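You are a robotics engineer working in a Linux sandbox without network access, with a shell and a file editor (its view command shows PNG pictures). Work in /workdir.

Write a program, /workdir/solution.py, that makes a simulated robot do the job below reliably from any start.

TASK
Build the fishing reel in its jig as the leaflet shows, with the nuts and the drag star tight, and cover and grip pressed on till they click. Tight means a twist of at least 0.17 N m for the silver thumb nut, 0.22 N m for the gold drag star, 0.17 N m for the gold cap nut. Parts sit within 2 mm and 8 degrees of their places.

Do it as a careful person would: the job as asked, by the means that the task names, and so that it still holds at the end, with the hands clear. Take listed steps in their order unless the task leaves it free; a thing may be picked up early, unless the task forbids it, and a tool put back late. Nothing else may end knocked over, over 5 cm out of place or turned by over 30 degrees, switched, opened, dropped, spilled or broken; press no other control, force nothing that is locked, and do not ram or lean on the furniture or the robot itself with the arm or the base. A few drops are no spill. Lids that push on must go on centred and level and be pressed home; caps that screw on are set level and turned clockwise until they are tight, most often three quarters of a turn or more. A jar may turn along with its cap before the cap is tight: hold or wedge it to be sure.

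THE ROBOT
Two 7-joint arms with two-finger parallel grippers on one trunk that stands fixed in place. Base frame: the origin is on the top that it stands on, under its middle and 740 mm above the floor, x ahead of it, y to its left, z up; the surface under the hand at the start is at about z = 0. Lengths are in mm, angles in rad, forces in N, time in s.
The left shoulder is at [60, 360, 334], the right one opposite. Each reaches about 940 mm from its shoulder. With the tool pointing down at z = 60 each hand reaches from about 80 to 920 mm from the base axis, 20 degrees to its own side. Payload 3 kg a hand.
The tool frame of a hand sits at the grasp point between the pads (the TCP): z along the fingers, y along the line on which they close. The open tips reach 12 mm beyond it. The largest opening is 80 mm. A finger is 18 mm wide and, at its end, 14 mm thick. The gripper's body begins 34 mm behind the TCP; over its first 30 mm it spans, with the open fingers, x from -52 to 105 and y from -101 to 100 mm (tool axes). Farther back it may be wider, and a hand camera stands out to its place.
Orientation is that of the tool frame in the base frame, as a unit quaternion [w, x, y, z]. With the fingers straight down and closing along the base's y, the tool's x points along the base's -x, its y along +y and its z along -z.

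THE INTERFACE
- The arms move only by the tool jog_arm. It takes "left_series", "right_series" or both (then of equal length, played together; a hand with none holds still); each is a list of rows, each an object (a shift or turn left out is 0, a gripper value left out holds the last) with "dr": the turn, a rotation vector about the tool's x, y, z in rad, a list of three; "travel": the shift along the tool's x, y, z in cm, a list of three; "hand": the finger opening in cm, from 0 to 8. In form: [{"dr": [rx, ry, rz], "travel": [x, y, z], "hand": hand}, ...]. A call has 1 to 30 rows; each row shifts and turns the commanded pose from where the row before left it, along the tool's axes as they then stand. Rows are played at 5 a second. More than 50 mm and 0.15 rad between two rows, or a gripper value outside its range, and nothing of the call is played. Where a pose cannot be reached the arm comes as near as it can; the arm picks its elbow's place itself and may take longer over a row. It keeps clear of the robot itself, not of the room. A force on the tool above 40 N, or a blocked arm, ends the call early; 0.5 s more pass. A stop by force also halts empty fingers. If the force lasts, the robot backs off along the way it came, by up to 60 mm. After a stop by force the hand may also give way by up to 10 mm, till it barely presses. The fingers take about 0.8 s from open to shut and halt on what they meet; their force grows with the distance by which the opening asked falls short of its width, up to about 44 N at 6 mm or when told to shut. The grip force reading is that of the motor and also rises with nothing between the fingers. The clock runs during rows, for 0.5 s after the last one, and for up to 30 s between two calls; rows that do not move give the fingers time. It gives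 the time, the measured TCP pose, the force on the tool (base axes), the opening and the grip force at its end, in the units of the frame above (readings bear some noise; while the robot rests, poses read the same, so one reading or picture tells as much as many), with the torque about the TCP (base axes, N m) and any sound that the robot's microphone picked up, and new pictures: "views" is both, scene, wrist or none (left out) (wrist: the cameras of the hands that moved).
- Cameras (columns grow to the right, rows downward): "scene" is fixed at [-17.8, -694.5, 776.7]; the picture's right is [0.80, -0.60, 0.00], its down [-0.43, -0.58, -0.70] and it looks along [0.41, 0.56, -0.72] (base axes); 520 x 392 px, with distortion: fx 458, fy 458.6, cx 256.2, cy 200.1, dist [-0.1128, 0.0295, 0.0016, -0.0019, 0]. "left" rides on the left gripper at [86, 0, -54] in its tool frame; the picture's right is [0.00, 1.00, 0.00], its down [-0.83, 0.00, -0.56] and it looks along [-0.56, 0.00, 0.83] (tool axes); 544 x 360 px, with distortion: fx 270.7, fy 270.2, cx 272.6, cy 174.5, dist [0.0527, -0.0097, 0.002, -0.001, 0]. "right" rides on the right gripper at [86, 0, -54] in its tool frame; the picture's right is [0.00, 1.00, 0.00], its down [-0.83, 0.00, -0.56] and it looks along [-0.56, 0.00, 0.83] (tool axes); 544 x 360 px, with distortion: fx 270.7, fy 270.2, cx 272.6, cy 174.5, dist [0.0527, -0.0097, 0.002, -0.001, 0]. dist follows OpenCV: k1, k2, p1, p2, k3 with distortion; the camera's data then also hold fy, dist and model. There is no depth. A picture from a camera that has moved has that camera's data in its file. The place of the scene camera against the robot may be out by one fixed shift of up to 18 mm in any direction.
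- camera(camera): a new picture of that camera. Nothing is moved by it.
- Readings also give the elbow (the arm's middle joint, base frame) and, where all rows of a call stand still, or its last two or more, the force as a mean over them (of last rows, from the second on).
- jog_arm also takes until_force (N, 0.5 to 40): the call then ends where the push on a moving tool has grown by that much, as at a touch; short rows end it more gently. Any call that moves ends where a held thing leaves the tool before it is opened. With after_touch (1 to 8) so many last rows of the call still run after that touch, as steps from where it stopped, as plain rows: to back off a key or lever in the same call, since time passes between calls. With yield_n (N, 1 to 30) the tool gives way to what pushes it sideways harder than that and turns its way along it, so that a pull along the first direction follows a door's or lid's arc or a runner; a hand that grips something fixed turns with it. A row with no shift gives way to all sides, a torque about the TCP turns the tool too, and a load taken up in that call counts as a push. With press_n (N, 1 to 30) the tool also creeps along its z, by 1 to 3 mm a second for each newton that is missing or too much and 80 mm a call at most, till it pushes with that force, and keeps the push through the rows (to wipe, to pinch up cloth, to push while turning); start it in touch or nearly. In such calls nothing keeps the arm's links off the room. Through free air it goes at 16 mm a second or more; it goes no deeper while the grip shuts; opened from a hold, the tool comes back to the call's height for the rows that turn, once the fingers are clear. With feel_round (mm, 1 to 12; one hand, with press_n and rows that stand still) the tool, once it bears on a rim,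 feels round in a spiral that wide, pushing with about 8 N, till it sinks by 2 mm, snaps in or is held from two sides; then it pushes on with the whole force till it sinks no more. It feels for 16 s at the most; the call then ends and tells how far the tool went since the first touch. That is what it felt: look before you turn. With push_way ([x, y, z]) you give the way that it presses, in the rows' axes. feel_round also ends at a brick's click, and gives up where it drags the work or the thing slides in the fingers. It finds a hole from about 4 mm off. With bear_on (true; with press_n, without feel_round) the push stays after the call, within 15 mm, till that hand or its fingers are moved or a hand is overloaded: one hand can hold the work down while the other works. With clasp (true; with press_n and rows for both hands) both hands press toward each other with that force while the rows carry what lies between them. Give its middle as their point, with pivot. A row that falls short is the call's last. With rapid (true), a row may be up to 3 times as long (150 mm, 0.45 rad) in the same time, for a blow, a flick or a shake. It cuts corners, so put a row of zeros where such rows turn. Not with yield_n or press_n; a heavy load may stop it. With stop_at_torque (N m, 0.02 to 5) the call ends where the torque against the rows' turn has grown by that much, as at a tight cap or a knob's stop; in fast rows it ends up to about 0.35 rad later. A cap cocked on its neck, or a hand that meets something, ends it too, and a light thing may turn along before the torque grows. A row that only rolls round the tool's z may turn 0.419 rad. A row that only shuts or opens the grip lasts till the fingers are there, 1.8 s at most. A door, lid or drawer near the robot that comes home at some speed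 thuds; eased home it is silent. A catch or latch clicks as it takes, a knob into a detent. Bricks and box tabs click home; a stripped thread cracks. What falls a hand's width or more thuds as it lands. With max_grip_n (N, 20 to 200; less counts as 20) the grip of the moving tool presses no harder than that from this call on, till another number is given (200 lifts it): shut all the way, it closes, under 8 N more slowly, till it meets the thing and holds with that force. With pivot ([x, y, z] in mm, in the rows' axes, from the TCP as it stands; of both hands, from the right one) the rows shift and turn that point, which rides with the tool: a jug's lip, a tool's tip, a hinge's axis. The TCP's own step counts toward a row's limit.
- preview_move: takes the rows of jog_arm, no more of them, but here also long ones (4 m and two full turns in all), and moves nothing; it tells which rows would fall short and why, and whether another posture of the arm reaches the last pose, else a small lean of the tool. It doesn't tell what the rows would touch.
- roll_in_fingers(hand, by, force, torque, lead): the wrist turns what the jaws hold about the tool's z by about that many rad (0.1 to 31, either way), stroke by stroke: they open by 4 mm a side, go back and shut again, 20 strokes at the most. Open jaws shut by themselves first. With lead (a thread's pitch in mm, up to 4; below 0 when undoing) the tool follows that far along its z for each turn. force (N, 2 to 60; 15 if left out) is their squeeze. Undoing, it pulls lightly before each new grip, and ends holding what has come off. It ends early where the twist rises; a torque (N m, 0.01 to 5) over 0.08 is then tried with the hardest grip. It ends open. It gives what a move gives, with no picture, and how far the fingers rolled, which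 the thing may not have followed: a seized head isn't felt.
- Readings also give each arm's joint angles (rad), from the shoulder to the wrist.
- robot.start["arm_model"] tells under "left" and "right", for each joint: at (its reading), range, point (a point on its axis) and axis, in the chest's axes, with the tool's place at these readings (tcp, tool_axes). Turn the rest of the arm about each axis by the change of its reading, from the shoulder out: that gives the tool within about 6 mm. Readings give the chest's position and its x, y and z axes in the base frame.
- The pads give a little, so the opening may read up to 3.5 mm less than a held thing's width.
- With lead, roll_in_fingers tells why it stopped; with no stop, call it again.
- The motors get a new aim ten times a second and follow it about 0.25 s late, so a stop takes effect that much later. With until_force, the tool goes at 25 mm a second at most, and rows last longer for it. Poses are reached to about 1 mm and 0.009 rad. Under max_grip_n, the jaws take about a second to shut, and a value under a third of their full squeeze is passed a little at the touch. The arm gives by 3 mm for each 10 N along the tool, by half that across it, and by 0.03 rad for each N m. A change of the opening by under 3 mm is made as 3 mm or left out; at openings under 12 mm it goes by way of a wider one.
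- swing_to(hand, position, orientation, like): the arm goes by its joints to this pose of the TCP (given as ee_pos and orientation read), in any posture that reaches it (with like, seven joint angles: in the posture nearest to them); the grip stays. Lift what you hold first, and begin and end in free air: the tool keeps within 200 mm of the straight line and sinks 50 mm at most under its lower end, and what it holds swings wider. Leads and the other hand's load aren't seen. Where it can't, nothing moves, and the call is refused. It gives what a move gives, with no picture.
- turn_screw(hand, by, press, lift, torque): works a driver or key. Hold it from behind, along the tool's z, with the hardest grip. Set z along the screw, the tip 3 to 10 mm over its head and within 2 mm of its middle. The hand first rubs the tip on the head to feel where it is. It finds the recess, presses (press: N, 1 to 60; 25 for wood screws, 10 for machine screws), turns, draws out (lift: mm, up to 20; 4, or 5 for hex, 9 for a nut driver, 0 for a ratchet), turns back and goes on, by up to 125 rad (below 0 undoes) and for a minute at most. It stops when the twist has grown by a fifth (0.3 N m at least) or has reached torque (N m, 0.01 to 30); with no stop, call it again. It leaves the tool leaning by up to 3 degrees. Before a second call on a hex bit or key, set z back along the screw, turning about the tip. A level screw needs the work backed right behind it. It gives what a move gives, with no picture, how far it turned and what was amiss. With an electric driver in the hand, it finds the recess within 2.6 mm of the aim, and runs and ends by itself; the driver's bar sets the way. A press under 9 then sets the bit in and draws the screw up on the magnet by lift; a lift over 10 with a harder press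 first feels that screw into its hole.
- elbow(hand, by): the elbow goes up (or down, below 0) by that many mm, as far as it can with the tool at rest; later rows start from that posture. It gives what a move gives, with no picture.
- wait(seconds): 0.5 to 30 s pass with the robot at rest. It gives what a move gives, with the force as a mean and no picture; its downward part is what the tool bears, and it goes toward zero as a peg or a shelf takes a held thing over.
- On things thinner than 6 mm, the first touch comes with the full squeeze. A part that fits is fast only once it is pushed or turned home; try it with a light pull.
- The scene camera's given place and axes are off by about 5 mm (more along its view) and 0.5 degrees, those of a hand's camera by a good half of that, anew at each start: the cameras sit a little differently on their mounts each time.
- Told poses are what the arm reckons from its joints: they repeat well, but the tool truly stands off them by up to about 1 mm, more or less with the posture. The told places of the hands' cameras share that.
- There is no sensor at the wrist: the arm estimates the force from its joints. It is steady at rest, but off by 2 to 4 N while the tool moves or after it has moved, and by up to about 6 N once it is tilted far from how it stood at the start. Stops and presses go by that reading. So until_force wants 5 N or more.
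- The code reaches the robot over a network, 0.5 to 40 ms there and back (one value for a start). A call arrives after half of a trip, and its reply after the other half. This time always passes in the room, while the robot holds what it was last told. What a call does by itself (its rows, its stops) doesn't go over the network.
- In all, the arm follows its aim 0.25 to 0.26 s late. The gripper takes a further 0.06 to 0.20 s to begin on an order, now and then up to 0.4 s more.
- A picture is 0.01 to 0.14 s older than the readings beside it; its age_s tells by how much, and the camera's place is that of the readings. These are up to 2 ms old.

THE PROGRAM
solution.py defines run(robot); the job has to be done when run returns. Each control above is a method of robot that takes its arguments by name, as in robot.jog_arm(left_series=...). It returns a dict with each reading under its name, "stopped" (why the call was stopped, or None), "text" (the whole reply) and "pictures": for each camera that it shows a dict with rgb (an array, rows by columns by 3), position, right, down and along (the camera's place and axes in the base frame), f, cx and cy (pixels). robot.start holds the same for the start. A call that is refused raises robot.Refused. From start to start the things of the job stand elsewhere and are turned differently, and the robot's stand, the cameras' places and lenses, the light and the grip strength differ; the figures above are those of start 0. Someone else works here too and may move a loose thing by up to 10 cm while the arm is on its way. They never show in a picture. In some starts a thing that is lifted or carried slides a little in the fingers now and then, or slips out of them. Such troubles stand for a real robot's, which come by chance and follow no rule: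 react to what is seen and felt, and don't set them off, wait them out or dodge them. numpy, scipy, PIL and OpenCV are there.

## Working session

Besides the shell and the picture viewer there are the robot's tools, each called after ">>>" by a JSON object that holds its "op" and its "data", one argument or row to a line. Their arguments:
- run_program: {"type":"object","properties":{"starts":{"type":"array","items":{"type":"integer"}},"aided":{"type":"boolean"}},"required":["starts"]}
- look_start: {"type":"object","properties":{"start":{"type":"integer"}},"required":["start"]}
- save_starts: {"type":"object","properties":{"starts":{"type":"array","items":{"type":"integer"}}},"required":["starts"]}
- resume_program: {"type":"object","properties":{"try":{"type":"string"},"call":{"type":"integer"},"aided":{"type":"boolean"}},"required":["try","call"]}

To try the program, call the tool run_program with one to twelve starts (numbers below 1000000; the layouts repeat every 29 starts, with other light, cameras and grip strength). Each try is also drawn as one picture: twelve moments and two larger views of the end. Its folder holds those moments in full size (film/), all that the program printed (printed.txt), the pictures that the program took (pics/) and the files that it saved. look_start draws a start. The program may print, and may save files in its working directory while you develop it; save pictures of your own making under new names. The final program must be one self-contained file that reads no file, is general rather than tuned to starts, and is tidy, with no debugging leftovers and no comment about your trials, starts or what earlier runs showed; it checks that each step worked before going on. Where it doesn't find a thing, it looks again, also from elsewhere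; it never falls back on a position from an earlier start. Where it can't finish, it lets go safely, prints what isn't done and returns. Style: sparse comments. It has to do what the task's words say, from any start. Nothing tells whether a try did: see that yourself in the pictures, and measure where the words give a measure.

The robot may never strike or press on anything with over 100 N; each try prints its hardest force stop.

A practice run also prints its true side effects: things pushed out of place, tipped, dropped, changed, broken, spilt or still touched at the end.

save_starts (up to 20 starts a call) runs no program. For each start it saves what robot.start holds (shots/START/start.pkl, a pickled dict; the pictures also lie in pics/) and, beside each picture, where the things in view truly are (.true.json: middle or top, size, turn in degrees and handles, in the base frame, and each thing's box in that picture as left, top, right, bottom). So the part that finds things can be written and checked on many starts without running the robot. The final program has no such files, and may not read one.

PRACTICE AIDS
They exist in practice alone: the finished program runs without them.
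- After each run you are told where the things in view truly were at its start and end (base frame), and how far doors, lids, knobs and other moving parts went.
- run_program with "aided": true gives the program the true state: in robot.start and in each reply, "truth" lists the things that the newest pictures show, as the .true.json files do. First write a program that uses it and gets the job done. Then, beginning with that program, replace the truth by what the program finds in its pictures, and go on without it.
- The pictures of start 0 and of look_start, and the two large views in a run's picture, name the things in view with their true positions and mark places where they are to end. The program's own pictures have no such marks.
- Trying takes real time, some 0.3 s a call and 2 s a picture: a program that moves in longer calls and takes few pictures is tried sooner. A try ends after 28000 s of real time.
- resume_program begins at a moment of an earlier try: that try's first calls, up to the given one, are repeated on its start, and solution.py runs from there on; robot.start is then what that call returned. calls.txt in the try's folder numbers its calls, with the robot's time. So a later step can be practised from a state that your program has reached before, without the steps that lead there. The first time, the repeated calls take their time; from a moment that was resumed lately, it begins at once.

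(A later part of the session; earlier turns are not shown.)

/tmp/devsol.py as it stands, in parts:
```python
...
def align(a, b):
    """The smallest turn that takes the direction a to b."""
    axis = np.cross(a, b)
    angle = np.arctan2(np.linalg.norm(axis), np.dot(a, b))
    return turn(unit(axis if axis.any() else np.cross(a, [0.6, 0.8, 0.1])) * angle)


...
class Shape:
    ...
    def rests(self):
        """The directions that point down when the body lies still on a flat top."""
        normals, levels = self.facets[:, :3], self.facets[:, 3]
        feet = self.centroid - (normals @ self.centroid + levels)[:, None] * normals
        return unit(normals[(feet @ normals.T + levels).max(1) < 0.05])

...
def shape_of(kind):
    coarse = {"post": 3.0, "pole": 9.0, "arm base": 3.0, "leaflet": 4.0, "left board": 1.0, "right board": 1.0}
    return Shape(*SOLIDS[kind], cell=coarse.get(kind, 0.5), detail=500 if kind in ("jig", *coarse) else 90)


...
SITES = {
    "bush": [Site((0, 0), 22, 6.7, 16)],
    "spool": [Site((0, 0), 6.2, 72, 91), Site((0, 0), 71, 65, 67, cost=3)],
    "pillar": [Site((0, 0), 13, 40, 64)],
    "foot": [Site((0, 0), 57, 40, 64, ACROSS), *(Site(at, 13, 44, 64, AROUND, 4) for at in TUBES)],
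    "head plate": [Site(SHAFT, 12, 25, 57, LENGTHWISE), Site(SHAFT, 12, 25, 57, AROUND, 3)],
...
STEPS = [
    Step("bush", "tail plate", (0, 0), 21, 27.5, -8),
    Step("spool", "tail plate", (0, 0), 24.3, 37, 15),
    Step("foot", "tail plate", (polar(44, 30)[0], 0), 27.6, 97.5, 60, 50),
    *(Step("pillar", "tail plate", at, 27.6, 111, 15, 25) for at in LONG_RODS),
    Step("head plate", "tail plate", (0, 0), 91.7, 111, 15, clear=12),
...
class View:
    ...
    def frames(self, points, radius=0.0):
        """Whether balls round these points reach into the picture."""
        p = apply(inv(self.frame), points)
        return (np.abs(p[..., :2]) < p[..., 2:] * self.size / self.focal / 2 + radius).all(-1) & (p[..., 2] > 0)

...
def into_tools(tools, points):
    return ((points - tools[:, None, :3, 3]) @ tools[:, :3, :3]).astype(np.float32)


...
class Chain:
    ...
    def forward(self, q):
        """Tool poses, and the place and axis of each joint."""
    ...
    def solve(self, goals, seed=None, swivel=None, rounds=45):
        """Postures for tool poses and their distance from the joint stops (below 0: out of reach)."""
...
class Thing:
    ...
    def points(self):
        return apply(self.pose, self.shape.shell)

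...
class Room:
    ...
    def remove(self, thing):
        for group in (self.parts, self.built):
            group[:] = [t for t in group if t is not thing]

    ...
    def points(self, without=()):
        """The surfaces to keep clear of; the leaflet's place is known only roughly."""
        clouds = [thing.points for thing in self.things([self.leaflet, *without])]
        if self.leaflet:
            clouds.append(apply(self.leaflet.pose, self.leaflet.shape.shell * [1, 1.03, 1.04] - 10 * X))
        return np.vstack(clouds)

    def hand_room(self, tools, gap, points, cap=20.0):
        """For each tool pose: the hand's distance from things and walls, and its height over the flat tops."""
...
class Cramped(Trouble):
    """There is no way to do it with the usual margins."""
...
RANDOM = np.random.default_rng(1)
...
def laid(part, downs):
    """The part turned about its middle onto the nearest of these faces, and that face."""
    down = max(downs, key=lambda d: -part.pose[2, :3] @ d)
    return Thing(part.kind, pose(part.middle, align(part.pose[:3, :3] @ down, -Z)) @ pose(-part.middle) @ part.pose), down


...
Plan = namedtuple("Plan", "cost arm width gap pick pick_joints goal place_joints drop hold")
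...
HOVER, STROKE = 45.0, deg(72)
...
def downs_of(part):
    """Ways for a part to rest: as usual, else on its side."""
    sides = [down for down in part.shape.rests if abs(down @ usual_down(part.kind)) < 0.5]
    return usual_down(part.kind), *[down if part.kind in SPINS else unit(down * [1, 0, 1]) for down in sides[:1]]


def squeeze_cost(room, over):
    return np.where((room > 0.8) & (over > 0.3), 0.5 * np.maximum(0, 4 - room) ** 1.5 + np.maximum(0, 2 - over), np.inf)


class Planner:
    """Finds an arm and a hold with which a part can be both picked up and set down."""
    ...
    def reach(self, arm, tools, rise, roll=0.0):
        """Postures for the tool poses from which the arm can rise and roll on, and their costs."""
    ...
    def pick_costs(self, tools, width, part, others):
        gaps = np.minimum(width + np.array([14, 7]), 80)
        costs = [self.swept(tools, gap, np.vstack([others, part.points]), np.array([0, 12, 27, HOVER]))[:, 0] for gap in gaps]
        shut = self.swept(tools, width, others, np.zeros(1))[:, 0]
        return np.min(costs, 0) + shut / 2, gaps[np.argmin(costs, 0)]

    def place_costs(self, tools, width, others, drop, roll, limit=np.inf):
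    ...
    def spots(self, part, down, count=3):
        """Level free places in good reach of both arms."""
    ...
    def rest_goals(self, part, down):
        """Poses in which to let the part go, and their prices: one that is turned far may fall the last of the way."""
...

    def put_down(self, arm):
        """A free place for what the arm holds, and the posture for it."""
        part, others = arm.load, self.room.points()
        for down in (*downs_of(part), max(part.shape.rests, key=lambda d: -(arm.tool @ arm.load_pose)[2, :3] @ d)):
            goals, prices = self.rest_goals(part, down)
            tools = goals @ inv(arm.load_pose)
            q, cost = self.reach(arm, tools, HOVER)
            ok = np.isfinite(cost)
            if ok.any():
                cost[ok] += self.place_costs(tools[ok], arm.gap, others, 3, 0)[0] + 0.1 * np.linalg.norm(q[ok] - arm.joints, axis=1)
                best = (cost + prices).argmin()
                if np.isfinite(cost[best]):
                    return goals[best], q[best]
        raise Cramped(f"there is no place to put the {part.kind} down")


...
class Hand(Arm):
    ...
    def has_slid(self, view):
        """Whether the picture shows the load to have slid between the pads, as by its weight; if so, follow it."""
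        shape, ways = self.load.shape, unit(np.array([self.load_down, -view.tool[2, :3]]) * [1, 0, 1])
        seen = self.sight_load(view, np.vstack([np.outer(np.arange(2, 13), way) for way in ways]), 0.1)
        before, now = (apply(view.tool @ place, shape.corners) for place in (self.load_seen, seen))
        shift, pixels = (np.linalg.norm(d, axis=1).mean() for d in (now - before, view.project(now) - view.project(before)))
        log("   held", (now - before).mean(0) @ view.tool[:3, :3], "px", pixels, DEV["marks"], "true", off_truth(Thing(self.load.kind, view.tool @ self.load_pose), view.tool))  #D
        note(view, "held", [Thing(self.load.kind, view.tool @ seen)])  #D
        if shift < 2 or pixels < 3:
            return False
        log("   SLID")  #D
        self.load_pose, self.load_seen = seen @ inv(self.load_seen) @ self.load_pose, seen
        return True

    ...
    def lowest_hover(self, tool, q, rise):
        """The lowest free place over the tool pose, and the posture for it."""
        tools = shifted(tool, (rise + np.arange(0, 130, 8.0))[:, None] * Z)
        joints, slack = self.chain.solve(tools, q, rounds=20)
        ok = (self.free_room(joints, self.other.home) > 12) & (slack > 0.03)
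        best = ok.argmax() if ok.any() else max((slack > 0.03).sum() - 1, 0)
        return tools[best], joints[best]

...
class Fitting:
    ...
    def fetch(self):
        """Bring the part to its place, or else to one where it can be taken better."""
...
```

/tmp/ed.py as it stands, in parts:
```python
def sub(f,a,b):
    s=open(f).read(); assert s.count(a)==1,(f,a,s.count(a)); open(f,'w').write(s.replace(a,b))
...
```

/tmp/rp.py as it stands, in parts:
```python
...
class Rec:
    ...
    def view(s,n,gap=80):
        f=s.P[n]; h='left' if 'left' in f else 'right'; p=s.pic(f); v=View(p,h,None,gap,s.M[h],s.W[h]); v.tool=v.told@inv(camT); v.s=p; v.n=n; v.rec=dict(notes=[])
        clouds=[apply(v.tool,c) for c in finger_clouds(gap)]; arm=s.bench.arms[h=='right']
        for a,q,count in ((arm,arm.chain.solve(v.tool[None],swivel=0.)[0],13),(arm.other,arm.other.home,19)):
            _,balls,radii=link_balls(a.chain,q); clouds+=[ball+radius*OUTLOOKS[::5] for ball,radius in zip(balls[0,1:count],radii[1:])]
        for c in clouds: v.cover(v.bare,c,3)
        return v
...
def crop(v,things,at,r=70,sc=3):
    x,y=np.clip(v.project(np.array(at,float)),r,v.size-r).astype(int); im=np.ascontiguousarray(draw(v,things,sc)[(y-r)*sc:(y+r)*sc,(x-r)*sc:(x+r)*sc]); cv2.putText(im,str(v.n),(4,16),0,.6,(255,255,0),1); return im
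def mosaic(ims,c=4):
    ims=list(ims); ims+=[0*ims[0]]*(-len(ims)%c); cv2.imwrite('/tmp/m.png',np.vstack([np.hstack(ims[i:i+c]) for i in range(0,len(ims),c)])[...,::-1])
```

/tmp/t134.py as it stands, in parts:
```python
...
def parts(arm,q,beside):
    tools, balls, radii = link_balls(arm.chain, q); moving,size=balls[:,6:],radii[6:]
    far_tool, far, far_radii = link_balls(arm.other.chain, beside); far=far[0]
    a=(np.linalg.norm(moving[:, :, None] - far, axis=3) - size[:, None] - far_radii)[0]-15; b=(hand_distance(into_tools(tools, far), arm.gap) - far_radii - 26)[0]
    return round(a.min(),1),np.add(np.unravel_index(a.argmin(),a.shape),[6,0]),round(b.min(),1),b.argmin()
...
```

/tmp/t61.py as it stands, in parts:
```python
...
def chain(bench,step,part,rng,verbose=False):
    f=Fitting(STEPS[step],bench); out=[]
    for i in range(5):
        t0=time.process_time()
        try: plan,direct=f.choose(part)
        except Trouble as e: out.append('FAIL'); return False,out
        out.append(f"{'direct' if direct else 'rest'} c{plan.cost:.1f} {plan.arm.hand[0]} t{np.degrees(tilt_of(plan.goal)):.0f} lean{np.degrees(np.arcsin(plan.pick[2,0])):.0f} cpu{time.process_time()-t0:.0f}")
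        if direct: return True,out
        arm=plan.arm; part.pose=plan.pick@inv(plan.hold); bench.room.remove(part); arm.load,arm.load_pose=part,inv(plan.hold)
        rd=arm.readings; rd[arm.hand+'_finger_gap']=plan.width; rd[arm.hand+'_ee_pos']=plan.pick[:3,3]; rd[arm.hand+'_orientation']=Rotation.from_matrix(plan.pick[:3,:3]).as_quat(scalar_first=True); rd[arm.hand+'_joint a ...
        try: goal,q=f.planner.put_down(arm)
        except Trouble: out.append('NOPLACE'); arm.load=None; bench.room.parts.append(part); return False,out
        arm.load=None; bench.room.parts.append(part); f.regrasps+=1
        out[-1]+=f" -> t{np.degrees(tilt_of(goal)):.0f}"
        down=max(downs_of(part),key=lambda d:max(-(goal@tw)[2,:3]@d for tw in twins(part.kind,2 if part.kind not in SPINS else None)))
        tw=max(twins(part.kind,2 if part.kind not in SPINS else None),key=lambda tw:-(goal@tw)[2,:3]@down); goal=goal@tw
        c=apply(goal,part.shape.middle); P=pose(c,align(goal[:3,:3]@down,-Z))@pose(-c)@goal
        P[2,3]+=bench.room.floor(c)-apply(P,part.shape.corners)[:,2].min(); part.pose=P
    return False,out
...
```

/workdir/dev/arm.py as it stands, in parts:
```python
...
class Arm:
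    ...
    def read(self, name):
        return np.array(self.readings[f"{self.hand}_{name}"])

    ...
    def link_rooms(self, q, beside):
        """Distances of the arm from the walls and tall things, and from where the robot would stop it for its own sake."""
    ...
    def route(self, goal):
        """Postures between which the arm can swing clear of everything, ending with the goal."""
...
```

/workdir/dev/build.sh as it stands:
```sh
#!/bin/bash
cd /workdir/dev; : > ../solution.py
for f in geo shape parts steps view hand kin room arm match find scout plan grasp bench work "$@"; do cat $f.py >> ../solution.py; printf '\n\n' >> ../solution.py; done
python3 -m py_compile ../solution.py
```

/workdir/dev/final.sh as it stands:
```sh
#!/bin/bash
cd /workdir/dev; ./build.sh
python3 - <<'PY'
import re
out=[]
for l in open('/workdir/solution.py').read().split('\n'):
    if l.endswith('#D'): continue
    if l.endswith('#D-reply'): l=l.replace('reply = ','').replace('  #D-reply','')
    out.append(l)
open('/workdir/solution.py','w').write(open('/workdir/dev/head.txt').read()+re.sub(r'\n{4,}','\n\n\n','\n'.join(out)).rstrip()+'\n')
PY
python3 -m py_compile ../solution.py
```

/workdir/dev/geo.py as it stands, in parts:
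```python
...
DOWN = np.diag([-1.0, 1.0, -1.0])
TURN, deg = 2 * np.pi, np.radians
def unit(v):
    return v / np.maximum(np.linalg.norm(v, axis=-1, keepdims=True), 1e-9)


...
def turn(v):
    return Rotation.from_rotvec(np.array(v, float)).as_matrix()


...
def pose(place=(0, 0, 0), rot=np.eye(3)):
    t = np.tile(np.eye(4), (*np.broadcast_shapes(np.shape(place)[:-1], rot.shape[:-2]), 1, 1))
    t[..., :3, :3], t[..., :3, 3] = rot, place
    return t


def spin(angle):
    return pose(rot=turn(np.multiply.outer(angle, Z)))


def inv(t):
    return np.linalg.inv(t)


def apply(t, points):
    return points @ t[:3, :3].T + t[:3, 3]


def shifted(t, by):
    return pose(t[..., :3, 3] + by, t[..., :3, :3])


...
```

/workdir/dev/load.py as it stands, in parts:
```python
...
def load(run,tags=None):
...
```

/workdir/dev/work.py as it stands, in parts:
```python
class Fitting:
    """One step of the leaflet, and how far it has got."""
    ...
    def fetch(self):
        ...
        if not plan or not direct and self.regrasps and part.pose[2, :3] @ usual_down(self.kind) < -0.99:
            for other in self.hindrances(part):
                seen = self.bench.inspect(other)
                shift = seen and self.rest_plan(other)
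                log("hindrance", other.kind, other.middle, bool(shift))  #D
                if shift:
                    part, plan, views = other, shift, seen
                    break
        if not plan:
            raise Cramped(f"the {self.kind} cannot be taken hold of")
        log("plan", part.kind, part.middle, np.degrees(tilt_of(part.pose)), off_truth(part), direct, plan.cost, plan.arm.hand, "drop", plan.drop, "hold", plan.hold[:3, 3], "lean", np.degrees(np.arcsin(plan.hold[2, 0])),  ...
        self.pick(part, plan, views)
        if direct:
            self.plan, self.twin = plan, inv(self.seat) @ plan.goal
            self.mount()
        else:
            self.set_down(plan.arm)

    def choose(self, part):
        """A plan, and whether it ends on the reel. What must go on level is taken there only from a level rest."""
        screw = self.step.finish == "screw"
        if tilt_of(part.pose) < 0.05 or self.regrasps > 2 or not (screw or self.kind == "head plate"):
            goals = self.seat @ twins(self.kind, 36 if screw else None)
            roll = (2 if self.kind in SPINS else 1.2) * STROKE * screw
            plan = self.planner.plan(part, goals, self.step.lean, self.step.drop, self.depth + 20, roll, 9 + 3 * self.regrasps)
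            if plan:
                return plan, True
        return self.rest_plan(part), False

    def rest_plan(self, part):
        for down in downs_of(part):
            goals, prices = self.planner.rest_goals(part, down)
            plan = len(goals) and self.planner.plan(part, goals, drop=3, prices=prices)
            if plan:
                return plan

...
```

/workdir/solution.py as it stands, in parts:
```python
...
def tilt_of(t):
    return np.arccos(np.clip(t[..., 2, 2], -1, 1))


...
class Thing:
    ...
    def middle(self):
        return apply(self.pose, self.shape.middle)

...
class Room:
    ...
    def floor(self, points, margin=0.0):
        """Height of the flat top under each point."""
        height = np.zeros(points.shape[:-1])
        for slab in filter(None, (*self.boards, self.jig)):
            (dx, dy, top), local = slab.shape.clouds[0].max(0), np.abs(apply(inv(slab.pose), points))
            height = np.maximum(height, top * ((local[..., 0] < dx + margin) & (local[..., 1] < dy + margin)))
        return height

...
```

```bash
cd /workdir; cat > /tmp/u0.py <<'EOF'
import sys
exec(open('/tmp/rp.py').read())
def scene(run,kind):
    R=Rec(run); room=R.room
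    due=[k for k,s in enumerate(STEPS) if s.kind==kind][0]
    room.built+= [Thing('frame' if s.kind=='head plate' else s.kind, room.jig.pose@pose([*s.at,s.seat])) for s in STEPS[:due]]
    room.parts=[Thing('cap',pose([321,-91,0])),Thing('grip',pose([360,-335,10]))] if kind=='crank' else [Thing('grip',pose([296,-164,10]))]
    part=Thing(kind,pickle.load(open(f'/tmp/{run}_part.pkl','rb'))[0]); room.parts.append(part)
    for a in R.bench.arms: put(a,a.home)
    return R,room,part,Fitting(STEPS[due],R.bench)
def put(a,q,gap=None):
    T=a.chain.forward(q)[0][0]; a.readings[a.hand+'_joint angles']=q; a.readings[a.hand+'_ee_pos']=T[:3,3]; a.readings[a.hand+'_orientation']=Rotation.from_matrix(T[:3,:3]).as_quat(scalar_first=True); a.aim=T
    if gap: a.readings[a.hand+'_finger_gap']=gap
EOF
cat > /tmp/u3.py <<'EOF'
exec(open('/tmp/u0.py').read())
np.set_printoptions(linewidth=220,precision=1)
R,room,part,F=scene('045_start98','cap'); P=F.planner
for lean in (-30,-15,0,15,30,45):
    tools=pose(part.middle+8*Z)@spin(deg(np.arange(0,360,20)))@pose(rot=turn(Y*deg(lean))@DOWN)
    print(lean,'pick ',P.pick_costs(shifted(tools,Z*2),24.8,part,room.points([part]))[0])
    for a in R.bench.arms:
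        print(lean,a.hand[0],'reach',P.reach(a,tools,HOVER)[1])
        if lean==0:
            q,s=a.chain.solve(tools,swivel=0.); print('  slack',s); print('  rooms',a.link_rooms(q,a.other.home).T)
ims=[]
for n in R.C[:40]:
    v=R.view(n)
    if v.frames(part.middle,15): ims.append(crop(v,[],part.middle,50,2))
    if len(ims)==6: break
for n in R.C[-3:]: ims.append(crop(R.view(n),[],part.middle,50,2))
mosaic(ims,5)
EOF
cat > /tmp/pinch.txt <<'EOF'
    def pinch(self, part):
        """A plan to move the part much as it lies, held across its outline, for when it offers none of its faces."""
        stances = spin(deg(np.arange(0, 360, 5)))[:, None] @ pose(rot=turn(Y * deg(np.arange(-30, 31, 15))[:, None]) @ DOWN)
        tools = pose(apply(part.pose, part.shape.centroid) + np.outer([0, 2, 4, 7], Z)) @ stances[:, :, None]
        tools = tools.reshape(-1, 4, 4)
        body = into_tools(tools, apply(part.pose, part.shape.skin))
        between = (np.abs(body[..., 0]) < 8) & (np.abs(body[..., 2] - 2) < 9.6)
        out = np.where(between, [body[..., 1], -body[..., 1]], -99)
        touch = (out > out.max(2, keepdims=True) - 0.5)[..., None]
        contacts, widths = (body * touch).sum(2) / touch.sum(2), out.max(2).sum(0)
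        tools = tools @ pose(np.subtract(*out.max(2))[:, None] / 2 * Y)
        skew = np.linalg.norm(np.subtract(*contacts) * [1, 0, 1], axis=1) / widths
        sound = np.flatnonzero((widths > 6) & (widths < 70) & (skew < 0.4) & (contacts[..., 2].max(0) < 9.5))
        goals, others = self.rest_goals(part, laid(part, part.shape.rests)[1])[0], self.room.points([part])
        if not len(sound) or not len(goals):
            return None
        joints, costs = map(np.array, zip(*(self.reach(arm, tools[sound], HOVER) for arm in self.arms)))
        costs += 5 * skew[sound]
        for a, k in sorted(np.argwhere(costs < 8).tolist(), key=lambda pair: costs[tuple(pair)])[:80]:
            arm, tool, width = self.arms[a], tools[sound[k]], widths[sound[k]]
            (cost,), (gap,) = self.pick_costs(tool[None], width, part, others)
            hold = inv(part.pose) @ tool
            if cost < 4:
                later, places = self.reach(arm, goals @ hold, HOVER)
                places += self.place_costs(goals @ hold, width, others, 3, 0)[0]
                g = places.argmin()
                if places[g] < 8:
                    return Plan(costs[a, k] + cost + places[g], arm, width, gap, tool, joints[a, k], goals[g], later[g], 3, hold)

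EOF
cat > /tmp/u4.py <<'EOF'
exec(open('/tmp/u0.py').read())
import textwrap
exec(textwrap.dedent(open('/tmp/pinch.txt').read())); Planner.pinch=pinch
R,room,part,F=scene('045_start89','crank'); P=F.planner; t=time.time()
print(len(part.shape.skin),len(part.shape.shell),apply(part.pose,part.shape.centroid))
for a in R.bench.arms: a.daring=14
plan=P.pinch(part); print(time.time()-t,plan)
if plan:
    a=plan.arm; put(a,a.home,plan.gap); q=a.chain.solve(shifted(plan.pick,Z*HOVER)[None],plan.pick_joints)[0][0]
    print('route',len(a.route(q)))
    room.remove(part); a.load,a.load_pose=part,inv(plan.hold); put(a,q,plan.width)
    g,q2=P.put_down(a); print(g,(g@plan.hold),time.time()-t)
EOF
(timeout 50 python3 /tmp/u4.py > /tmp/a.log 2>&1 &) ; timeout 50 python3 /tmp/u3.py > /tmp/b.log 2>&1; sleep 3; cat /tmp/a.log /tmp/b.log
```

```text
1514 668 [443.47 -85.34  15.19]
1.1232576370239258 None
-30 pick  [inf inf inf inf inf inf inf inf inf inf inf inf inf inf inf 0.1 inf inf]
-30 l reach [3.2 inf inf 0.7 0.5 0.5 0.5 1.8 inf inf inf 3.  2.  3.2 inf inf inf inf]
-30 r reach [inf inf 1.4 0.4 0.6 0.  0.  1.3 inf inf inf 1.6 0.  0.  inf inf 0.6 inf]
-15 pick  [ 0.  0. inf inf inf inf inf inf inf inf inf inf inf inf inf  0. inf inf]
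-15 l reach [inf inf inf 1.5 1.5 1.5 1.6 1.7 2.6 3.  2.6 1.6 1.4 1.4 inf inf inf inf]
-15 r reach [inf 0.7 0.6 0.3 0.6 0.6 0.  0.2 1.1 1.5 1.2 0.4 0.  0.  0.3 0.4 0.6 inf]
0 pick  [ 0.  0. inf inf inf inf inf inf inf inf inf  0. inf inf inf inf inf  0.]
0 l reach [2.5 2.5 2.5 inf inf inf inf inf inf inf inf inf inf inf inf inf inf 2.5]
  slack [0.2 0.2 0.2 0.2 0.2 0.2 0.2 0.1 0.2 0.2 0.2 0.2 0.2 0.2 0.2 0.2 0.2 0.2]
  rooms [[11.9 12.  12.  12.  26.3 26.2 26.3 -1.  -4.6  8.  10.4 10.6 10.6 10.6 10.6 10.7 10.9 11.4]
 [68.6 67.7 68.5 84.7 31.2 31.3 31.2 67.9 82.1 68.6 67.7 68.5 86.7 80.8 67.1 67.1 80.6 82.4]]
0 r reach [0.3 0.3 0.3 0.3 0.3 0.3 0.3 0.3 0.3 0.3 0.3 0.3 0.3 0.6 0.  0.  inf 1.5]
  slack [0.6 0.6 0.6 0.6 0.6 0.6 0.6 0.6 0.6 0.6 0.6 0.6 0.6 0.6 0.5 0.3 0.4 0.6]
  rooms [[ 0.6  4.6  5.6  5.8  5.8  5.8  5.8  5.8  5.8  5.8  5.9  6.4  8.9 18.  33.9 50.9 -2.9 -5.7]
 [64.6 63.7 64.5 80.7 97.6 97.6 97.6 97.6 83.1 64.6 63.7 64.5 82.7 76.8 63.1 63.1 76.6 78.5]]
15 pick  [ 0. inf inf inf inf inf  0. inf inf inf  1.  0.  0. inf inf inf inf inf]
15 l reach [3.  2.6 1.5 1.4 inf inf inf 1.2 1.4 1.2 1.4 1.5 1.5 1.5 1.6 1.6 1.7 2.6]
15 r reach [1.5 1.2 0.4 0.  0.  0.3 0.3 0.3 0.5 0.  0.  0.  0.3 0.3 0.  0.  0.2 1.1]
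30 pick  [inf inf inf inf inf inf 0.1 inf inf inf inf inf inf inf inf inf inf inf]
30 l reach [inf inf 3.  2.  inf inf inf inf 1.9 1.3 inf 1.4 0.7 0.5 0.5 0.5 1.8 inf]
30 r reach [inf inf 1.6 0.  0.  inf inf 0.7 1.  0.1 inf 0.6 0.1 0.6 inf 0.  1.3 inf]
45 pick  [inf inf inf inf inf inf 0.1 inf inf inf inf inf inf inf inf inf inf inf]
45 l reach [inf inf inf 4.3 inf inf inf inf inf 1.7 inf inf inf 1.8 0.5 0.5 inf inf]
45 r reach [inf inf inf inf inf inf inf 1.6 inf inf inf inf inf inf inf 0.  inf inf]
```

View /tmp/m.png

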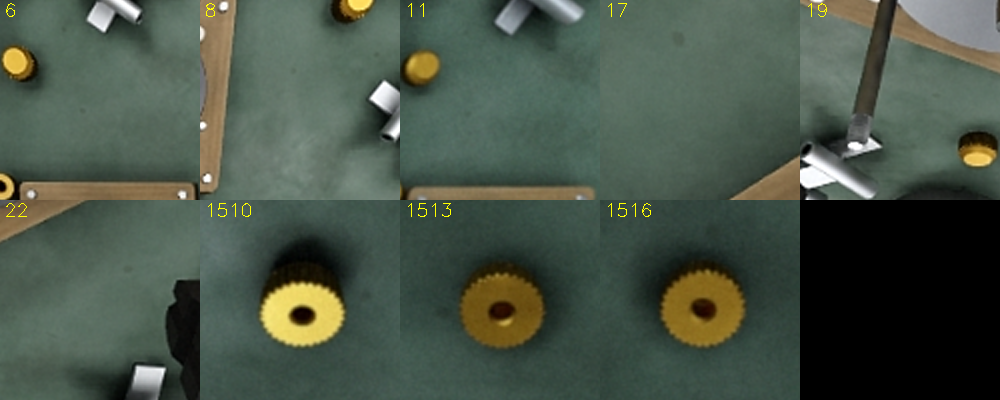

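```bash
cd /workdir/dev; mkdir -p old/ctx14; cp *.py old/ctx14/; cat > /tmp/e9.py <<'EOF'
exec(open('/tmp/ed.py').read())
sub('plan.py','''def squeeze_cost(room, over):''','''def pinches(part):
    """Upright tool poses in which the pads would meet the part's outline squarely, and its widths there."""
    offsets, surface = pose(np.outer(np.arange(-30, 31, 15), X), DOWN), np.vstack([part.shape.skin, part.shape.point])
    tools = pose(apply(part.pose, part.shape.centroid)) @ spin(deg(np.arange(0, 360, 5)))[:, None] @ offsets
    for tool in tools.reshape(-1, 4, 4):
        body = apply(inv(tool) @ part.pose, surface)
        body = body[np.abs(body[:, 0]) < 8]
        if len(body):
            one, other = (body[side > side.max() - 0.5].mean(0) for side in (body[:, 1], -body[:, 1]))
            width = np.ptp(body[:, 1])
            if 6 < width < 70 and np.linalg.norm((one - other)[::2]) < 0.45 * width and max(abs(one[0]), abs(other[0])) < 5:
                yield tool @ pose((one + other) / 2), width


def squeeze_cost(room, over):''')
sub('plan.py','''    def put_down(self, arm):''','''    def pinch_plan(self, part):
        """A way to move the part to a free place much as it lies, for when it cannot be turned where it is; or None."""
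        goals, others = self.rest_goals(part, laid(part, part.shape.rests)[1])[0], self.room.points([part])
        ways = pose(rot=turn(np.outer(deg(np.arange(-45, 46, 15)), Y)))[:, None] @ pose(np.outer([-3, -6, -8], Z))
        centre, options = apply(part.pose, part.shape.centroid), []
        for frame, width in pinches(part):
            tools = frame @ ways.reshape(-1, 4, 4)
            costs, gaps = self.pick_costs(tools, width, part, others)
            costs += 5 * (1 + tools[:, 2, 2]) + np.linalg.norm(tools[:, :3, 3] - centre, axis=1) / 15
            options += [(cost, tool, width, gap) for cost, tool, gap in zip(costs, tools, gaps) if np.isfinite(cost)]
        plans = []
        for (cost, tool, width, gap), arm in product(sorted(options, key=lambda option: option[0])[:40], self.arms):
            (q, effort), hold = self.reach(arm, tool, HOVER), inv(part.pose) @ tool
            if len(goals) and cost + effort < min([plan.cost - 0.5 for plan in plans] + [12]):
                later, places = self.reach(arm, goals @ hold, HOVER)
                places += cost + effort + self.place_costs(goals @ hold, width, others, 3, 0)[0]
                g = places.argmin()
                if np.isfinite(places[g]):
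                    plans.append(Plan(places[g], arm, width, gap, tool, q, goals[g], later[g], 3, hold))
        return min(plans, key=lambda plan: plan.cost, default=None)

    def put_down(self, arm):''')
sub('work.py','''        if not plan:
            raise Cramped(f"the {self.kind} cannot be taken hold of")''','''        if not plan and self.bench.arms[0].daring:
            plan = self.planner.pinch_plan(part)
        if not plan:
            raise Cramped(f"the {self.kind} cannot be taken hold of")''')
EOF
cat /tmp/ed.py; python3 /tmp/e9.py; ./build.sh devlib devrun; cp ../solution.py /tmp/devsol.py; cp final_v4.py ../solution.py
cat > /tmp/u4.py <<'EOF'
exec(open('/tmp/u0.py').read())
R,room,part,F=scene(*sys.argv[1:3]); P=F.planner; t=time.time()
for a in R.bench.arms: a.daring=7
L=list(pinches(part)); print(len(L),[(f[:3,3],round(w,1)) for f,w in L[:10]])
plan=P.pinch_plan(part); print(time.time()-t,plan and (plan.cost,plan.arm.hand,plan.width,plan.gap,plan.pick,plan.pick_joints),flush=True)
if plan:
    a=plan.arm; put(a,a.home,plan.gap); q=a.chain.solve(shifted(plan.pick,Z*HOVER)[None],plan.pick_joints)[0][0]
    print('route',len(a.route(q)),flush=True)
    room.remove(part); a.load,a.load_pose=part,inv(plan.hold); put(a,q,plan.width)
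    g,q2=P.put_down(a); print(g,(g@plan.hold),time.time()-t,flush=True)
    print('route on',len(a.route(a.lowest_hover(g@plan.hold,q2,25)[1])))
    a.load=None; part.pose=g; room.parts.append(part); put(a,a.home,80)
    p=F.rest_plan(part); print('next',p and (p.cost,p.arm.hand,p.goal),time.time()-t)
EOF
cd ..; (timeout 60 python3 /tmp/u4.py 045_start98 cap > /tmp/a.log 2>&1 &) ; timeout 60 python3 /tmp/u4.py 045_start89 crank > /tmp/b.log 2>&1; sleep 8; cat /tmp/a.log /tmp/b.log
```

```text
def sub(f,a,b):
    s=open(f).read(); assert s.count(a)==1,(f,a,s.count(a)); open(f,'w').write(s.replace(a,b))
def between(f,a,b,new):
    s=open(f).read(); i=s.index(a); j=s.index(b,i) if b else len(s); open(f,'w').write(s[:i]+new+s[j:])
72 [(array([146.29,  97.38,   8.92]), 24.8), (array([146.08,  97.39,   8.84]), 24.8), (array([146.17,  97.39,   8.83]), 24.8), (array([146.22,  97.37,   8.84]), 24.8), (array([146.4 ,  97.45,   8.92]), 24.8), (array([146.18,  97.36,   8.8 ]), 24.8), (array([146.36,  97.45,   8.78]), 24.8), (array([146.26,  97.37,   8.76]), 24.8), (array([146.2 ,  97.34,   8.76]), 24.8), (array([146.13,  97.26,   8.86]), 24.8)]
9.750563859939575 (1.0661091095672233, 'right', 24.787072236827267, 38.78707223682727, array([[  0.82,   0.57,   0.  , 146.26],
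       [  0.57,  -0.82,   0.  ,  97.37],
       [  0.  ,   0.  ,  -1.  ,  14.76],
       [  0.  ,   0.  ,   0.  ,   1.  ]]), array([ 0.65,  0.59,  0.59,  2.39, -0.94,  0.39, -1.7 ]))
route 2
[[  0.69   0.72  -0.   164.99]
 [  0.72  -0.69   0.   -20.07]
 [ -0.    -0.    -1.    14.  ]
 [  0.     0.     0.     1.  ]] [[  0.99   0.11   0.   165.  ]
 [  0.11  -0.99  -0.   -20.1 ]
 [  0.     0.    -1.    14.66]
 [  0.     0.     0.     1.  ]] 10.49133038520813
route on 3
next (10.33927574154546, 'right', array([[   0.08,   -0.87,   -0.49,  513.46],
       [  -0.14,   -0.5 ,    0.86, -191.05],
       [  -0.99,   -0.  ,   -0.16,   13.87],
       [   0.  ,    0.  ,    0.  ,    1.  ]])) 30.1971275806427
8 [(array([454.74, -95.3 ,  17.97]), 19.0), (array([443.3 , -85.71,  15.66]), 19.0), (array([431.73, -75.99,  13.32]), 19.0), (array([420.71, -66.85,  11.1 ]), 19.0), (array([420.71, -66.85,  11.1 ]), 19.0), (array([431.73, -75.99,  13.32]), 19.0), (array([443.3 , -85.71,  15.66]), 19.0), (array([454.74, -95.3 ,  17.97]), 19.0)]
2.4533135890960693 (1.101670540596508, 'right', 18.97680838773725, 25.97680838773725, array([[  0.74,  -0.64,   0.2 , 441.71],
       [ -0.62,  -0.77,  -0.17, -84.37],
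       [  0.26,   0.  ,  -0.97,  23.38],
       [  0.  ,   0.  ,   0.  ,   1.  ]]), array([ 0.59,  0.45,  0.01,  2.41, -0.9 ,  0.33, -0.98]))
route 2
[[ -0.37  -0.9    0.22 155.38]
 [ -0.9    0.29  -0.32 145.5 ]
 [  0.22  -0.32  -0.92  14.28]
 [  0.     0.     0.     1.  ]] [[ -0.33  -0.84  -0.44 150.24]
 [ -0.89   0.43  -0.16 122.19]
 [  0.32   0.34  -0.88  23.49]
 [  0.     0.     0.     1.  ]] 2.8549866676330566
route on 3
next None 32.8292281627655
```

```bash
cd /workdir; cat > /tmp/u5.py <<'EOF'
exec(open('/tmp/u0.py').read())
R,room,part,F=scene('045_start89','crank'); P=F.planner; t=time.time()
for a in R.bench.arms: a.daring=14
down=unit(np.array(eval(sys.argv[1]),float))
goals=P.rest_goals(part,down)[0]; goals=goals[np.abs(goals[:,2,:3]@down+1)<1e-4]
print(len(goals),P.spots(part,down))
for k in RANDOM.permutation(len(goals)):
    part.pose=goals[k]
    p=F.rest_plan(part); print(part.middle,round(np.degrees(np.arctan2(part.pose[1,0],part.pose[0,0]))),p and (round(p.cost,1),p.arm.hand,p.width,p.goal[2,:3]),round(time.time()-t),flush=True)
EOF
(timeout 75 python3 /tmp/u5.py "[0,1,0]" > /tmp/a.log 2>&1 &) ; timeout 75 python3 /tmp/u5.py "[-0.25,0,0.97]" > /tmp/b.log 2>&1; cat /tmp/a.log /tmp/b.log
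```

```text
36 [[ 390.    239.57   10.  ]
 [ 150.    119.57    0.  ]
 [ 150.   -120.43    0.  ]]
[390.   239.57  19.  ] 180 (17.0, 'left', 5.6, array([ 0.  , -0.42,  0.91])) 64
36 [[ 390.    239.57   10.  ]
 [ 150.    119.57    0.  ]
 [ 150.   -120.43    0.  ]]
[150.   119.57   5.37] 120 None 24
[390.   239.57  15.37] 60 None 60
```

```bash
cd /workdir/dev; cat > /tmp/e10.py <<'EOF'
exec(open('/tmp/ed.py').read())
sub('plan.py','''def pinches(part):''','''def near_downs(kind, place):
    """Ways to let a part go without turning it far; a crank that stands on its pin is rolled toward its side."""
    now = -place[2, :3]
    rolled = [turn(X * np.copysign(angle, -now[1])) @ now for angle in (0.5, 0.4, 0.3) if kind == "crank" and now[2] > 0.4]
    return *rolled, max(shape_of(kind).rests, key=lambda down: now @ down)


def pinches(part):''')
sub('plan.py','''self.rest_goals(part, laid(part, part.shape.rests)[1])[0]''','''self.rest_goals(part, near_downs(part.kind, part.pose)[-1])[0]''')
sub('plan.py','''(*downs_of(part), max(part.shape.rests, key=lambda d: -(arm.tool @ arm.load_pose)[2, :3] @ d)):''','''(*downs_of(part), *near_downs(part.kind, arm.tool @ arm.load_pose)):''')
EOF
python3 /tmp/e10.py; ./build.sh devlib devrun; cp ../solution.py /tmp/devsol.py; cp final_v4.py ../solution.py; cd ..
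cat > /tmp/u6.py <<'EOF'
exec(open('/tmp/u0.py').read())
import resource
R,room,part,F=scene('045_start89','crank'); P=F.planner; room.remove(part)
for a in R.bench.arms: a.daring=7
for kind in SITES:
    t=time.time(); p=Thing(kind,pose([360,-220,10])); room.parts.append(p)
    d=p.shape.rests[RANDOM.integers(len(p.shape.rests))]; T=spin(RANDOM.uniform(0,6))@pose(rot=align(d,-Z)); c=apply(T,p.shape.corners)
    p.pose=shifted(T,np.array([360-c[:,0].mean(),-220-c[:,1].mean(),10-c[:,2].min()]))
    plan=P.pinch_plan(p); out=None
    if plan:
        a=plan.arm; room.remove(p); a.load,a.load_pose=p,inv(plan.hold); put(a,a.chain.solve(shifted(plan.pick,Z*HOVER)[None],plan.pick_joints)[0][0],plan.width)
        out=P.put_down(a)[0][2,:3]; a.load=None; put(a,a.home,80)
    room.remove(p); print(kind,d,plan and (round(plan.cost,1),round(plan.width,1),plan.pick_joints.shape),out,round(time.time()-t,1),resource.getrusage(0).ru_maxrss//1024,flush=True)
EOF
cat > /tmp/u7.py <<'EOF'
exec(open('/tmp/u0.py').read())
# walk Fitting.fetch through the new branch with the robot's motions stubbed
for run,kind in (('045_start89','crank'),('045_start98','cap')):
    R,room,part,F=scene(run,kind); t=time.time()
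    for a in R.bench.arms: a.daring=7
    V=[R.view(n) for n in R.C[-6:-3]]
    R.bench.inspect=lambda p:V; F.choose=lambda p:(None,False); globals()['note']=lambda *a:None; globals()['off_truth']=lambda *a:''; globals()['log']=lambda *a:None
    def pick(part,plan,views):
        a=plan.arm; put(a,a.home,plan.gap); q=a.chain.solve(shifted(plan.pick,Z*HOVER)[None],plan.pick_joints)[0][0]
        print(kind,'pick',a.hand,plan.width,np.abs(plan.pick@inv(plan.hold)-part.pose).max(),'route',len(a.route(q)))
        room.remove(part); a.load,a.load_pose=part,inv(plan.hold); put(a,q,plan.width)
    def set_down(a):
        g,q=F.planner.put_down(a); tool=g@inv(a.load_pose); print(' down',-g[2,:3],g[:3,3],'tool z',tool[:3,2],'room',room.hand_room(tool[None],a.gap+7,room.points()),'route',len(a.route(a.lowest_hover(tool,q,25)[1])),time.time()-t,flush=True)
        a.load=None; part.pose=g; room.parts.append(part); put(a,a.home,80)
    F.pick,F.set_down=pick,set_down
    F.fetch()
p=F.rest_plan(part); a=p.arm; put(a,a.home,p.gap); print('next',p.cost,p.goal[2,:3],len(a.route(a.chain.solve(shifted(p.pick,Z*HOVER)[None],p.pick_joints)[0][0])))
EOF
(timeout 110 python3 /tmp/u7.py > /tmp/a.log 2>&1 &) ; timeout 120 python3 /tmp/u6.py > /tmp/b.log 2>&1; cat /tmp/a.log /tmp/b.log
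```

```text
crank pick right 18.97680838773725 5.684341886080802e-14 route 2
 down [-0.15  0.88  0.45] [176.89 125.67  13.94] tool z [-0.34 -0.31 -0.89] room (array([20.]), array([-0.96])) route 3 5.404632091522217
cap pick right 24.787072236827267 2.220446049250313e-16 route 2
 down [0. 0. 1.] [419.99  54.93  14.  ] tool z [-0. -0. -1.] room (array([10.34]), array([2.46])) route 3 13.328015804290771
Traceback (most recent call last):
  File "/tmp/u7.py", line 17, in <module>
    p=F.rest_plan(part); a=p.arm; put(a,a.home,p.gap); print('next',p.cost,p.goal[2,:3],len(a.route(a.chain.solve(shifted(p.pick,Z*HOVER)[None],p.pick_joints)[0][0])))
                           ^^^^^
AttributeError: 'NoneType' object has no attribute 'arm'
bush [-0.06 -0.87 -0.48] (1.5, 22.9, (7,)) [0.06 0.87 0.48] 4.7 198
spool [ 0.01  0.16 -0.99] None None 0.2 256
pillar [-0.66  0.75 -0.  ] (1.0, 65.0, (7,)) [ 0.66 -0.75  0.  ] 7.1 256
foot [ 0.  0. -1.] (1.0, 19.2, (7,)) [-0.17  0.79  0.59] 2.3 256
head plate [ 0.96  0.28 -0.  ] (3.3, 12.1, (7,)) [-0.42  0.    0.91] 6.8 256
nut [-0.98 -0.19 -0.  ] (2.5, 26.0, (7,)) [1. 0. 0.] 3.7 256
gear [ 0.1  1.  -0. ] (0.8, 33.6, (7,)) [-0.1 -1.   0. ] 7.3 256
pinion [-0.99 -0.12 -0.  ] None None 1.8 256
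black washer [ 0.05  1.   -0.  ] (1.0, 28.8, (7,)) [-0.05 -1.   -0.  ] 4.7 256
steel washer [ 0.36 -0.93  0.  ] (0.8, 30.1, (7,)) [-0.36  0.93 -0.  ] 3.6 256
sleeve [0.58 0.72 0.37] (1.0, 29.0, (7,)) [-0.58 -0.72 -0.37] 3.8 256
cover [ 0.41  0.91 -0.  ] (0.7, 56.3, (7,)) [-0.41 -0.91 -0.  ] 3.6 256
star [-0.31 -0.95  0.  ] (1.0, 12.3, (7,)) [ 0.31  0.95 -0.  ] 4.0 256
crank [-0.25 -0.12  0.96] (1.3, 19.1, (7,)) [ 0.25  0.39 -0.89] 4.4 256
cap [-0.03  1.    0.  ] (1.5, 24.8, (7,)) [ 0.03 -1.    0.  ] 4.6 256
grip [ 0.79 -0.14 -0.59] (0.7, 35.7, (7,)) [-0.79  0.14  0.59] 5.6 256
```

```bash
cd /workdir/dev; ./final.sh; python3 /tmp/lint.py; cd ..; python3 -m py_compile solution.py && cp solution.py dev/final_v5.py; diff dev/final_v4.py solution.py
cat > /tmp/u8.py <<'EOF'
exec(open('/tmp/u0.py').read())
exec(open('/workdir/solution.py').read())
R,room,part,F=scene(*sys.argv[1:3]); t=time.time(); P=F.planner
for a in R.bench.arms: a.daring=14
for n in range(6):
    p=n and F.rest_plan(part); how='regular' if p else 'pinch'; p=p or P.pinch_plan(part)
    if not p: print('none',flush=True); continue
    a=p.arm; put(a,a.home,p.gap); q=a.chain.solve(shifted(p.pick,Z*HOVER)[None],p.pick_joints)[0][0]
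    try: a.route(q)
    except Trouble: a.shunned.append(q); print('no route',flush=True); continue
    room.remove(part); a.load,a.load_pose=part,inv(p.hold); put(a,q,p.width)
    part.pose=P.put_down(a)[0]; a.load=None; room.parts.append(part); put(a,a.home,80)
    print(how,a.hand,part.middle,'tilt',round(np.degrees(tilt_of(part.pose))),round(time.time()-t),flush=True)
    part.pose=laid(part,part.shape.rests)[0].pose; part.pose[2,3]+=room.floor(part.middle[None])[0]-apply(part.pose,part.shape.corners)[:,2].min()
    if tilt_of(part.pose)<0.1: print('upright'); break
EOF
(timeout 170 python3 /tmp/u8.py 045_start98 cap > /tmp/a.log 2>&1 &) ; timeout 170 python3 /tmp/u8.py 045_start89 crank > /tmp/b.log 2>&1; while pgrep -f "python3 /tmp/u8.py 045_start9[8]" | xargs -r ps -o comm= -p | grep -q python; do sleep 2; done; cat /tmp/a.log; echo; cat /tmp/b.log
```

```text
unused globals ['run']
unused attrs set()
never loaded ['run']
unused local likelier {'row'}
unused func run
max line 140 9
1535a1536,1556
> def near_downs(kind, place):
>     """Ways to let a part go without turning it far; a crank that stands on its pin is rolled toward its side."""
>     now = -place[2, :3]
>     rolled = [turn(X * np.copysign(angle, -now[1])) @ now for angle in (0.5, 0.4, 0.3) if kind == "crank" and now[2] > 0.4]
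>     return *rolled, max(shape_of(kind).rests, key=lambda down: now @ down)
> 
> 
> def pinches(part):
>     """Upright tool poses in which the pads would meet the part's outline squarely, and its widths there."""
>     offsets, surface = pose(np.outer(np.arange(-30, 31, 15), X), DOWN), np.vstack([part.shape.skin, part.shape.point])
>     tools = pose(apply(part.pose, part.shape.centroid)) @ spin(deg(np.arange(0, 360, 5)))[:, None] @ offsets
>     for tool in tools.reshape(-1, 4, 4):
>         body = apply(inv(tool) @ part.pose, surface)
>         body = body[np.abs(body[:, 0]) < 8]
>         if len(body):
>             one, other = (body[side > side.max() - 0.5].mean(0) for side in (body[:, 1], -body[:, 1]))
>             width = np.ptp(body[:, 1])
>             if 6 < width < 70 and np.linalg.norm((one - other)[::2]) < 0.45 * width and max(abs(one[0]), abs(other[0])) < 5:
>                 yield tool @ pose((one + other) / 2), width
> 
> 
1668a1690,1710
>     def pinch_plan(self, part):
>         """A way to move the part to a free place much as it lies, for when it cannot be turned where it is; or None."""
>         goals, others = self.rest_goals(part, near_downs(part.kind, part.pose)[-1])[0], self.room.points([part])
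>         ways = pose(rot=turn(np.outer(deg(np.arange(-45, 46, 15)), Y)))[:, None] @ pose(np.outer([-3, -6, -8], Z))
>         centre, options = apply(part.pose, part.shape.centroid), []
>         for frame, width in pinches(part):
>             tools = frame @ ways.reshape(-1, 4, 4)
>             costs, gaps = self.pick_costs(tools, width, part, others)
>             costs += 5 * (1 + tools[:, 2, 2]) + np.linalg.norm(tools[:, :3, 3] - centre, axis=1) / 15
>             options += [(cost, tool, width, gap) for cost, tool, gap in zip(costs, tools, gaps) if np.isfinite(cost)]
>         plans = []
>         for (cost, tool, width, gap), arm in product(sorted(options, key=lambda option: option[0])[:40], self.arms):
>             (q, effort), hold = self.reach(arm, tool, HOVER), inv(part.pose) @ tool
>             if len(goals) and cost + effort < min([plan.cost - 0.5 for plan in plans] + [12]):
>                 later, places = self.reach(arm, goals @ hold, HOVER)
>                 places += cost + effort + self.place_costs(goals @ hold, width, others, 3, 0)[0]
>                 g = places.argmin()
>                 if np.isfinite(places[g]):
>                     plans.append(Plan(places[g], arm, width, gap, tool, q, goals[g], later[g], 3, hold))
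>         return min(plans, key=lambda plan: plan.cost, default=None)
> 
1672c1714
<         for down in (*downs_of(part), max(part.shape.rests, key=lambda d: -(arm.tool @ arm.load_pose)[2, :3] @ d)):
---
>         for down in (*downs_of(part), *near_downs(part.kind, arm.tool @ arm.load_pose)):
2096a2139,2140
>         if not plan and self.bench.arms[0].daring:
>             plan = self.planner.pinch_plan(part)
pinch right [165.   -20.06   7.  ] tilt 180 12
regular right [ 510.   -185.06   12.75] tilt 99 32

pinch right [150.   119.57  10.86] tilt 117 3
regular right [150.   119.57  17.17] tilt 25 42
upright
```

```bash
sleep 40; cat /tmp/a.log; cd /workdir; cmp solution.py dev/final_v5.py && echo final; grep -n -E "#D|truth|open\(|pickle|log\(\"|imwrite" solution.py; grep -n -E "^(import|from) " solution.py; grep -c "cannot be taken hold of" runs/04[45]_*/printed.txt
```

```text
pinch right [165.   -20.06   7.  ] tilt 180 12
regular right [ 510.   -185.06   12.75] tilt 99 32
regular right [165.   -20.06  11.58] tilt 25 45
upright
final
8:from collections import namedtuple
9:from contextlib import contextmanager, suppress
10:from functools import cache, cached_property, reduce
11:from itertools import product
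13:import cv2
14:import numpy as np
15:from scipy import ndimage
16:from scipy.optimize import linear_sum_assignment
17:from scipy.sparse.csgraph import dijkstra
18:from scipy.spatial import ConvexHull, cKDTree
19:from scipy.spatial.transform import Rotation
runs/044_start111/printed.txt:0
runs/044_start132/printed.txt:0
runs/044_start50/printed.txt:0
runs/044_start54/printed.txt:0
runs/044_start57/printed.txt:0
runs/045_start52/printed.txt:0
runs/045_start56/printed.txt:0
runs/045_start88/printed.txt:1
runs/045_start89/printed.txt:24
runs/045_start98/printed.txt:17
```

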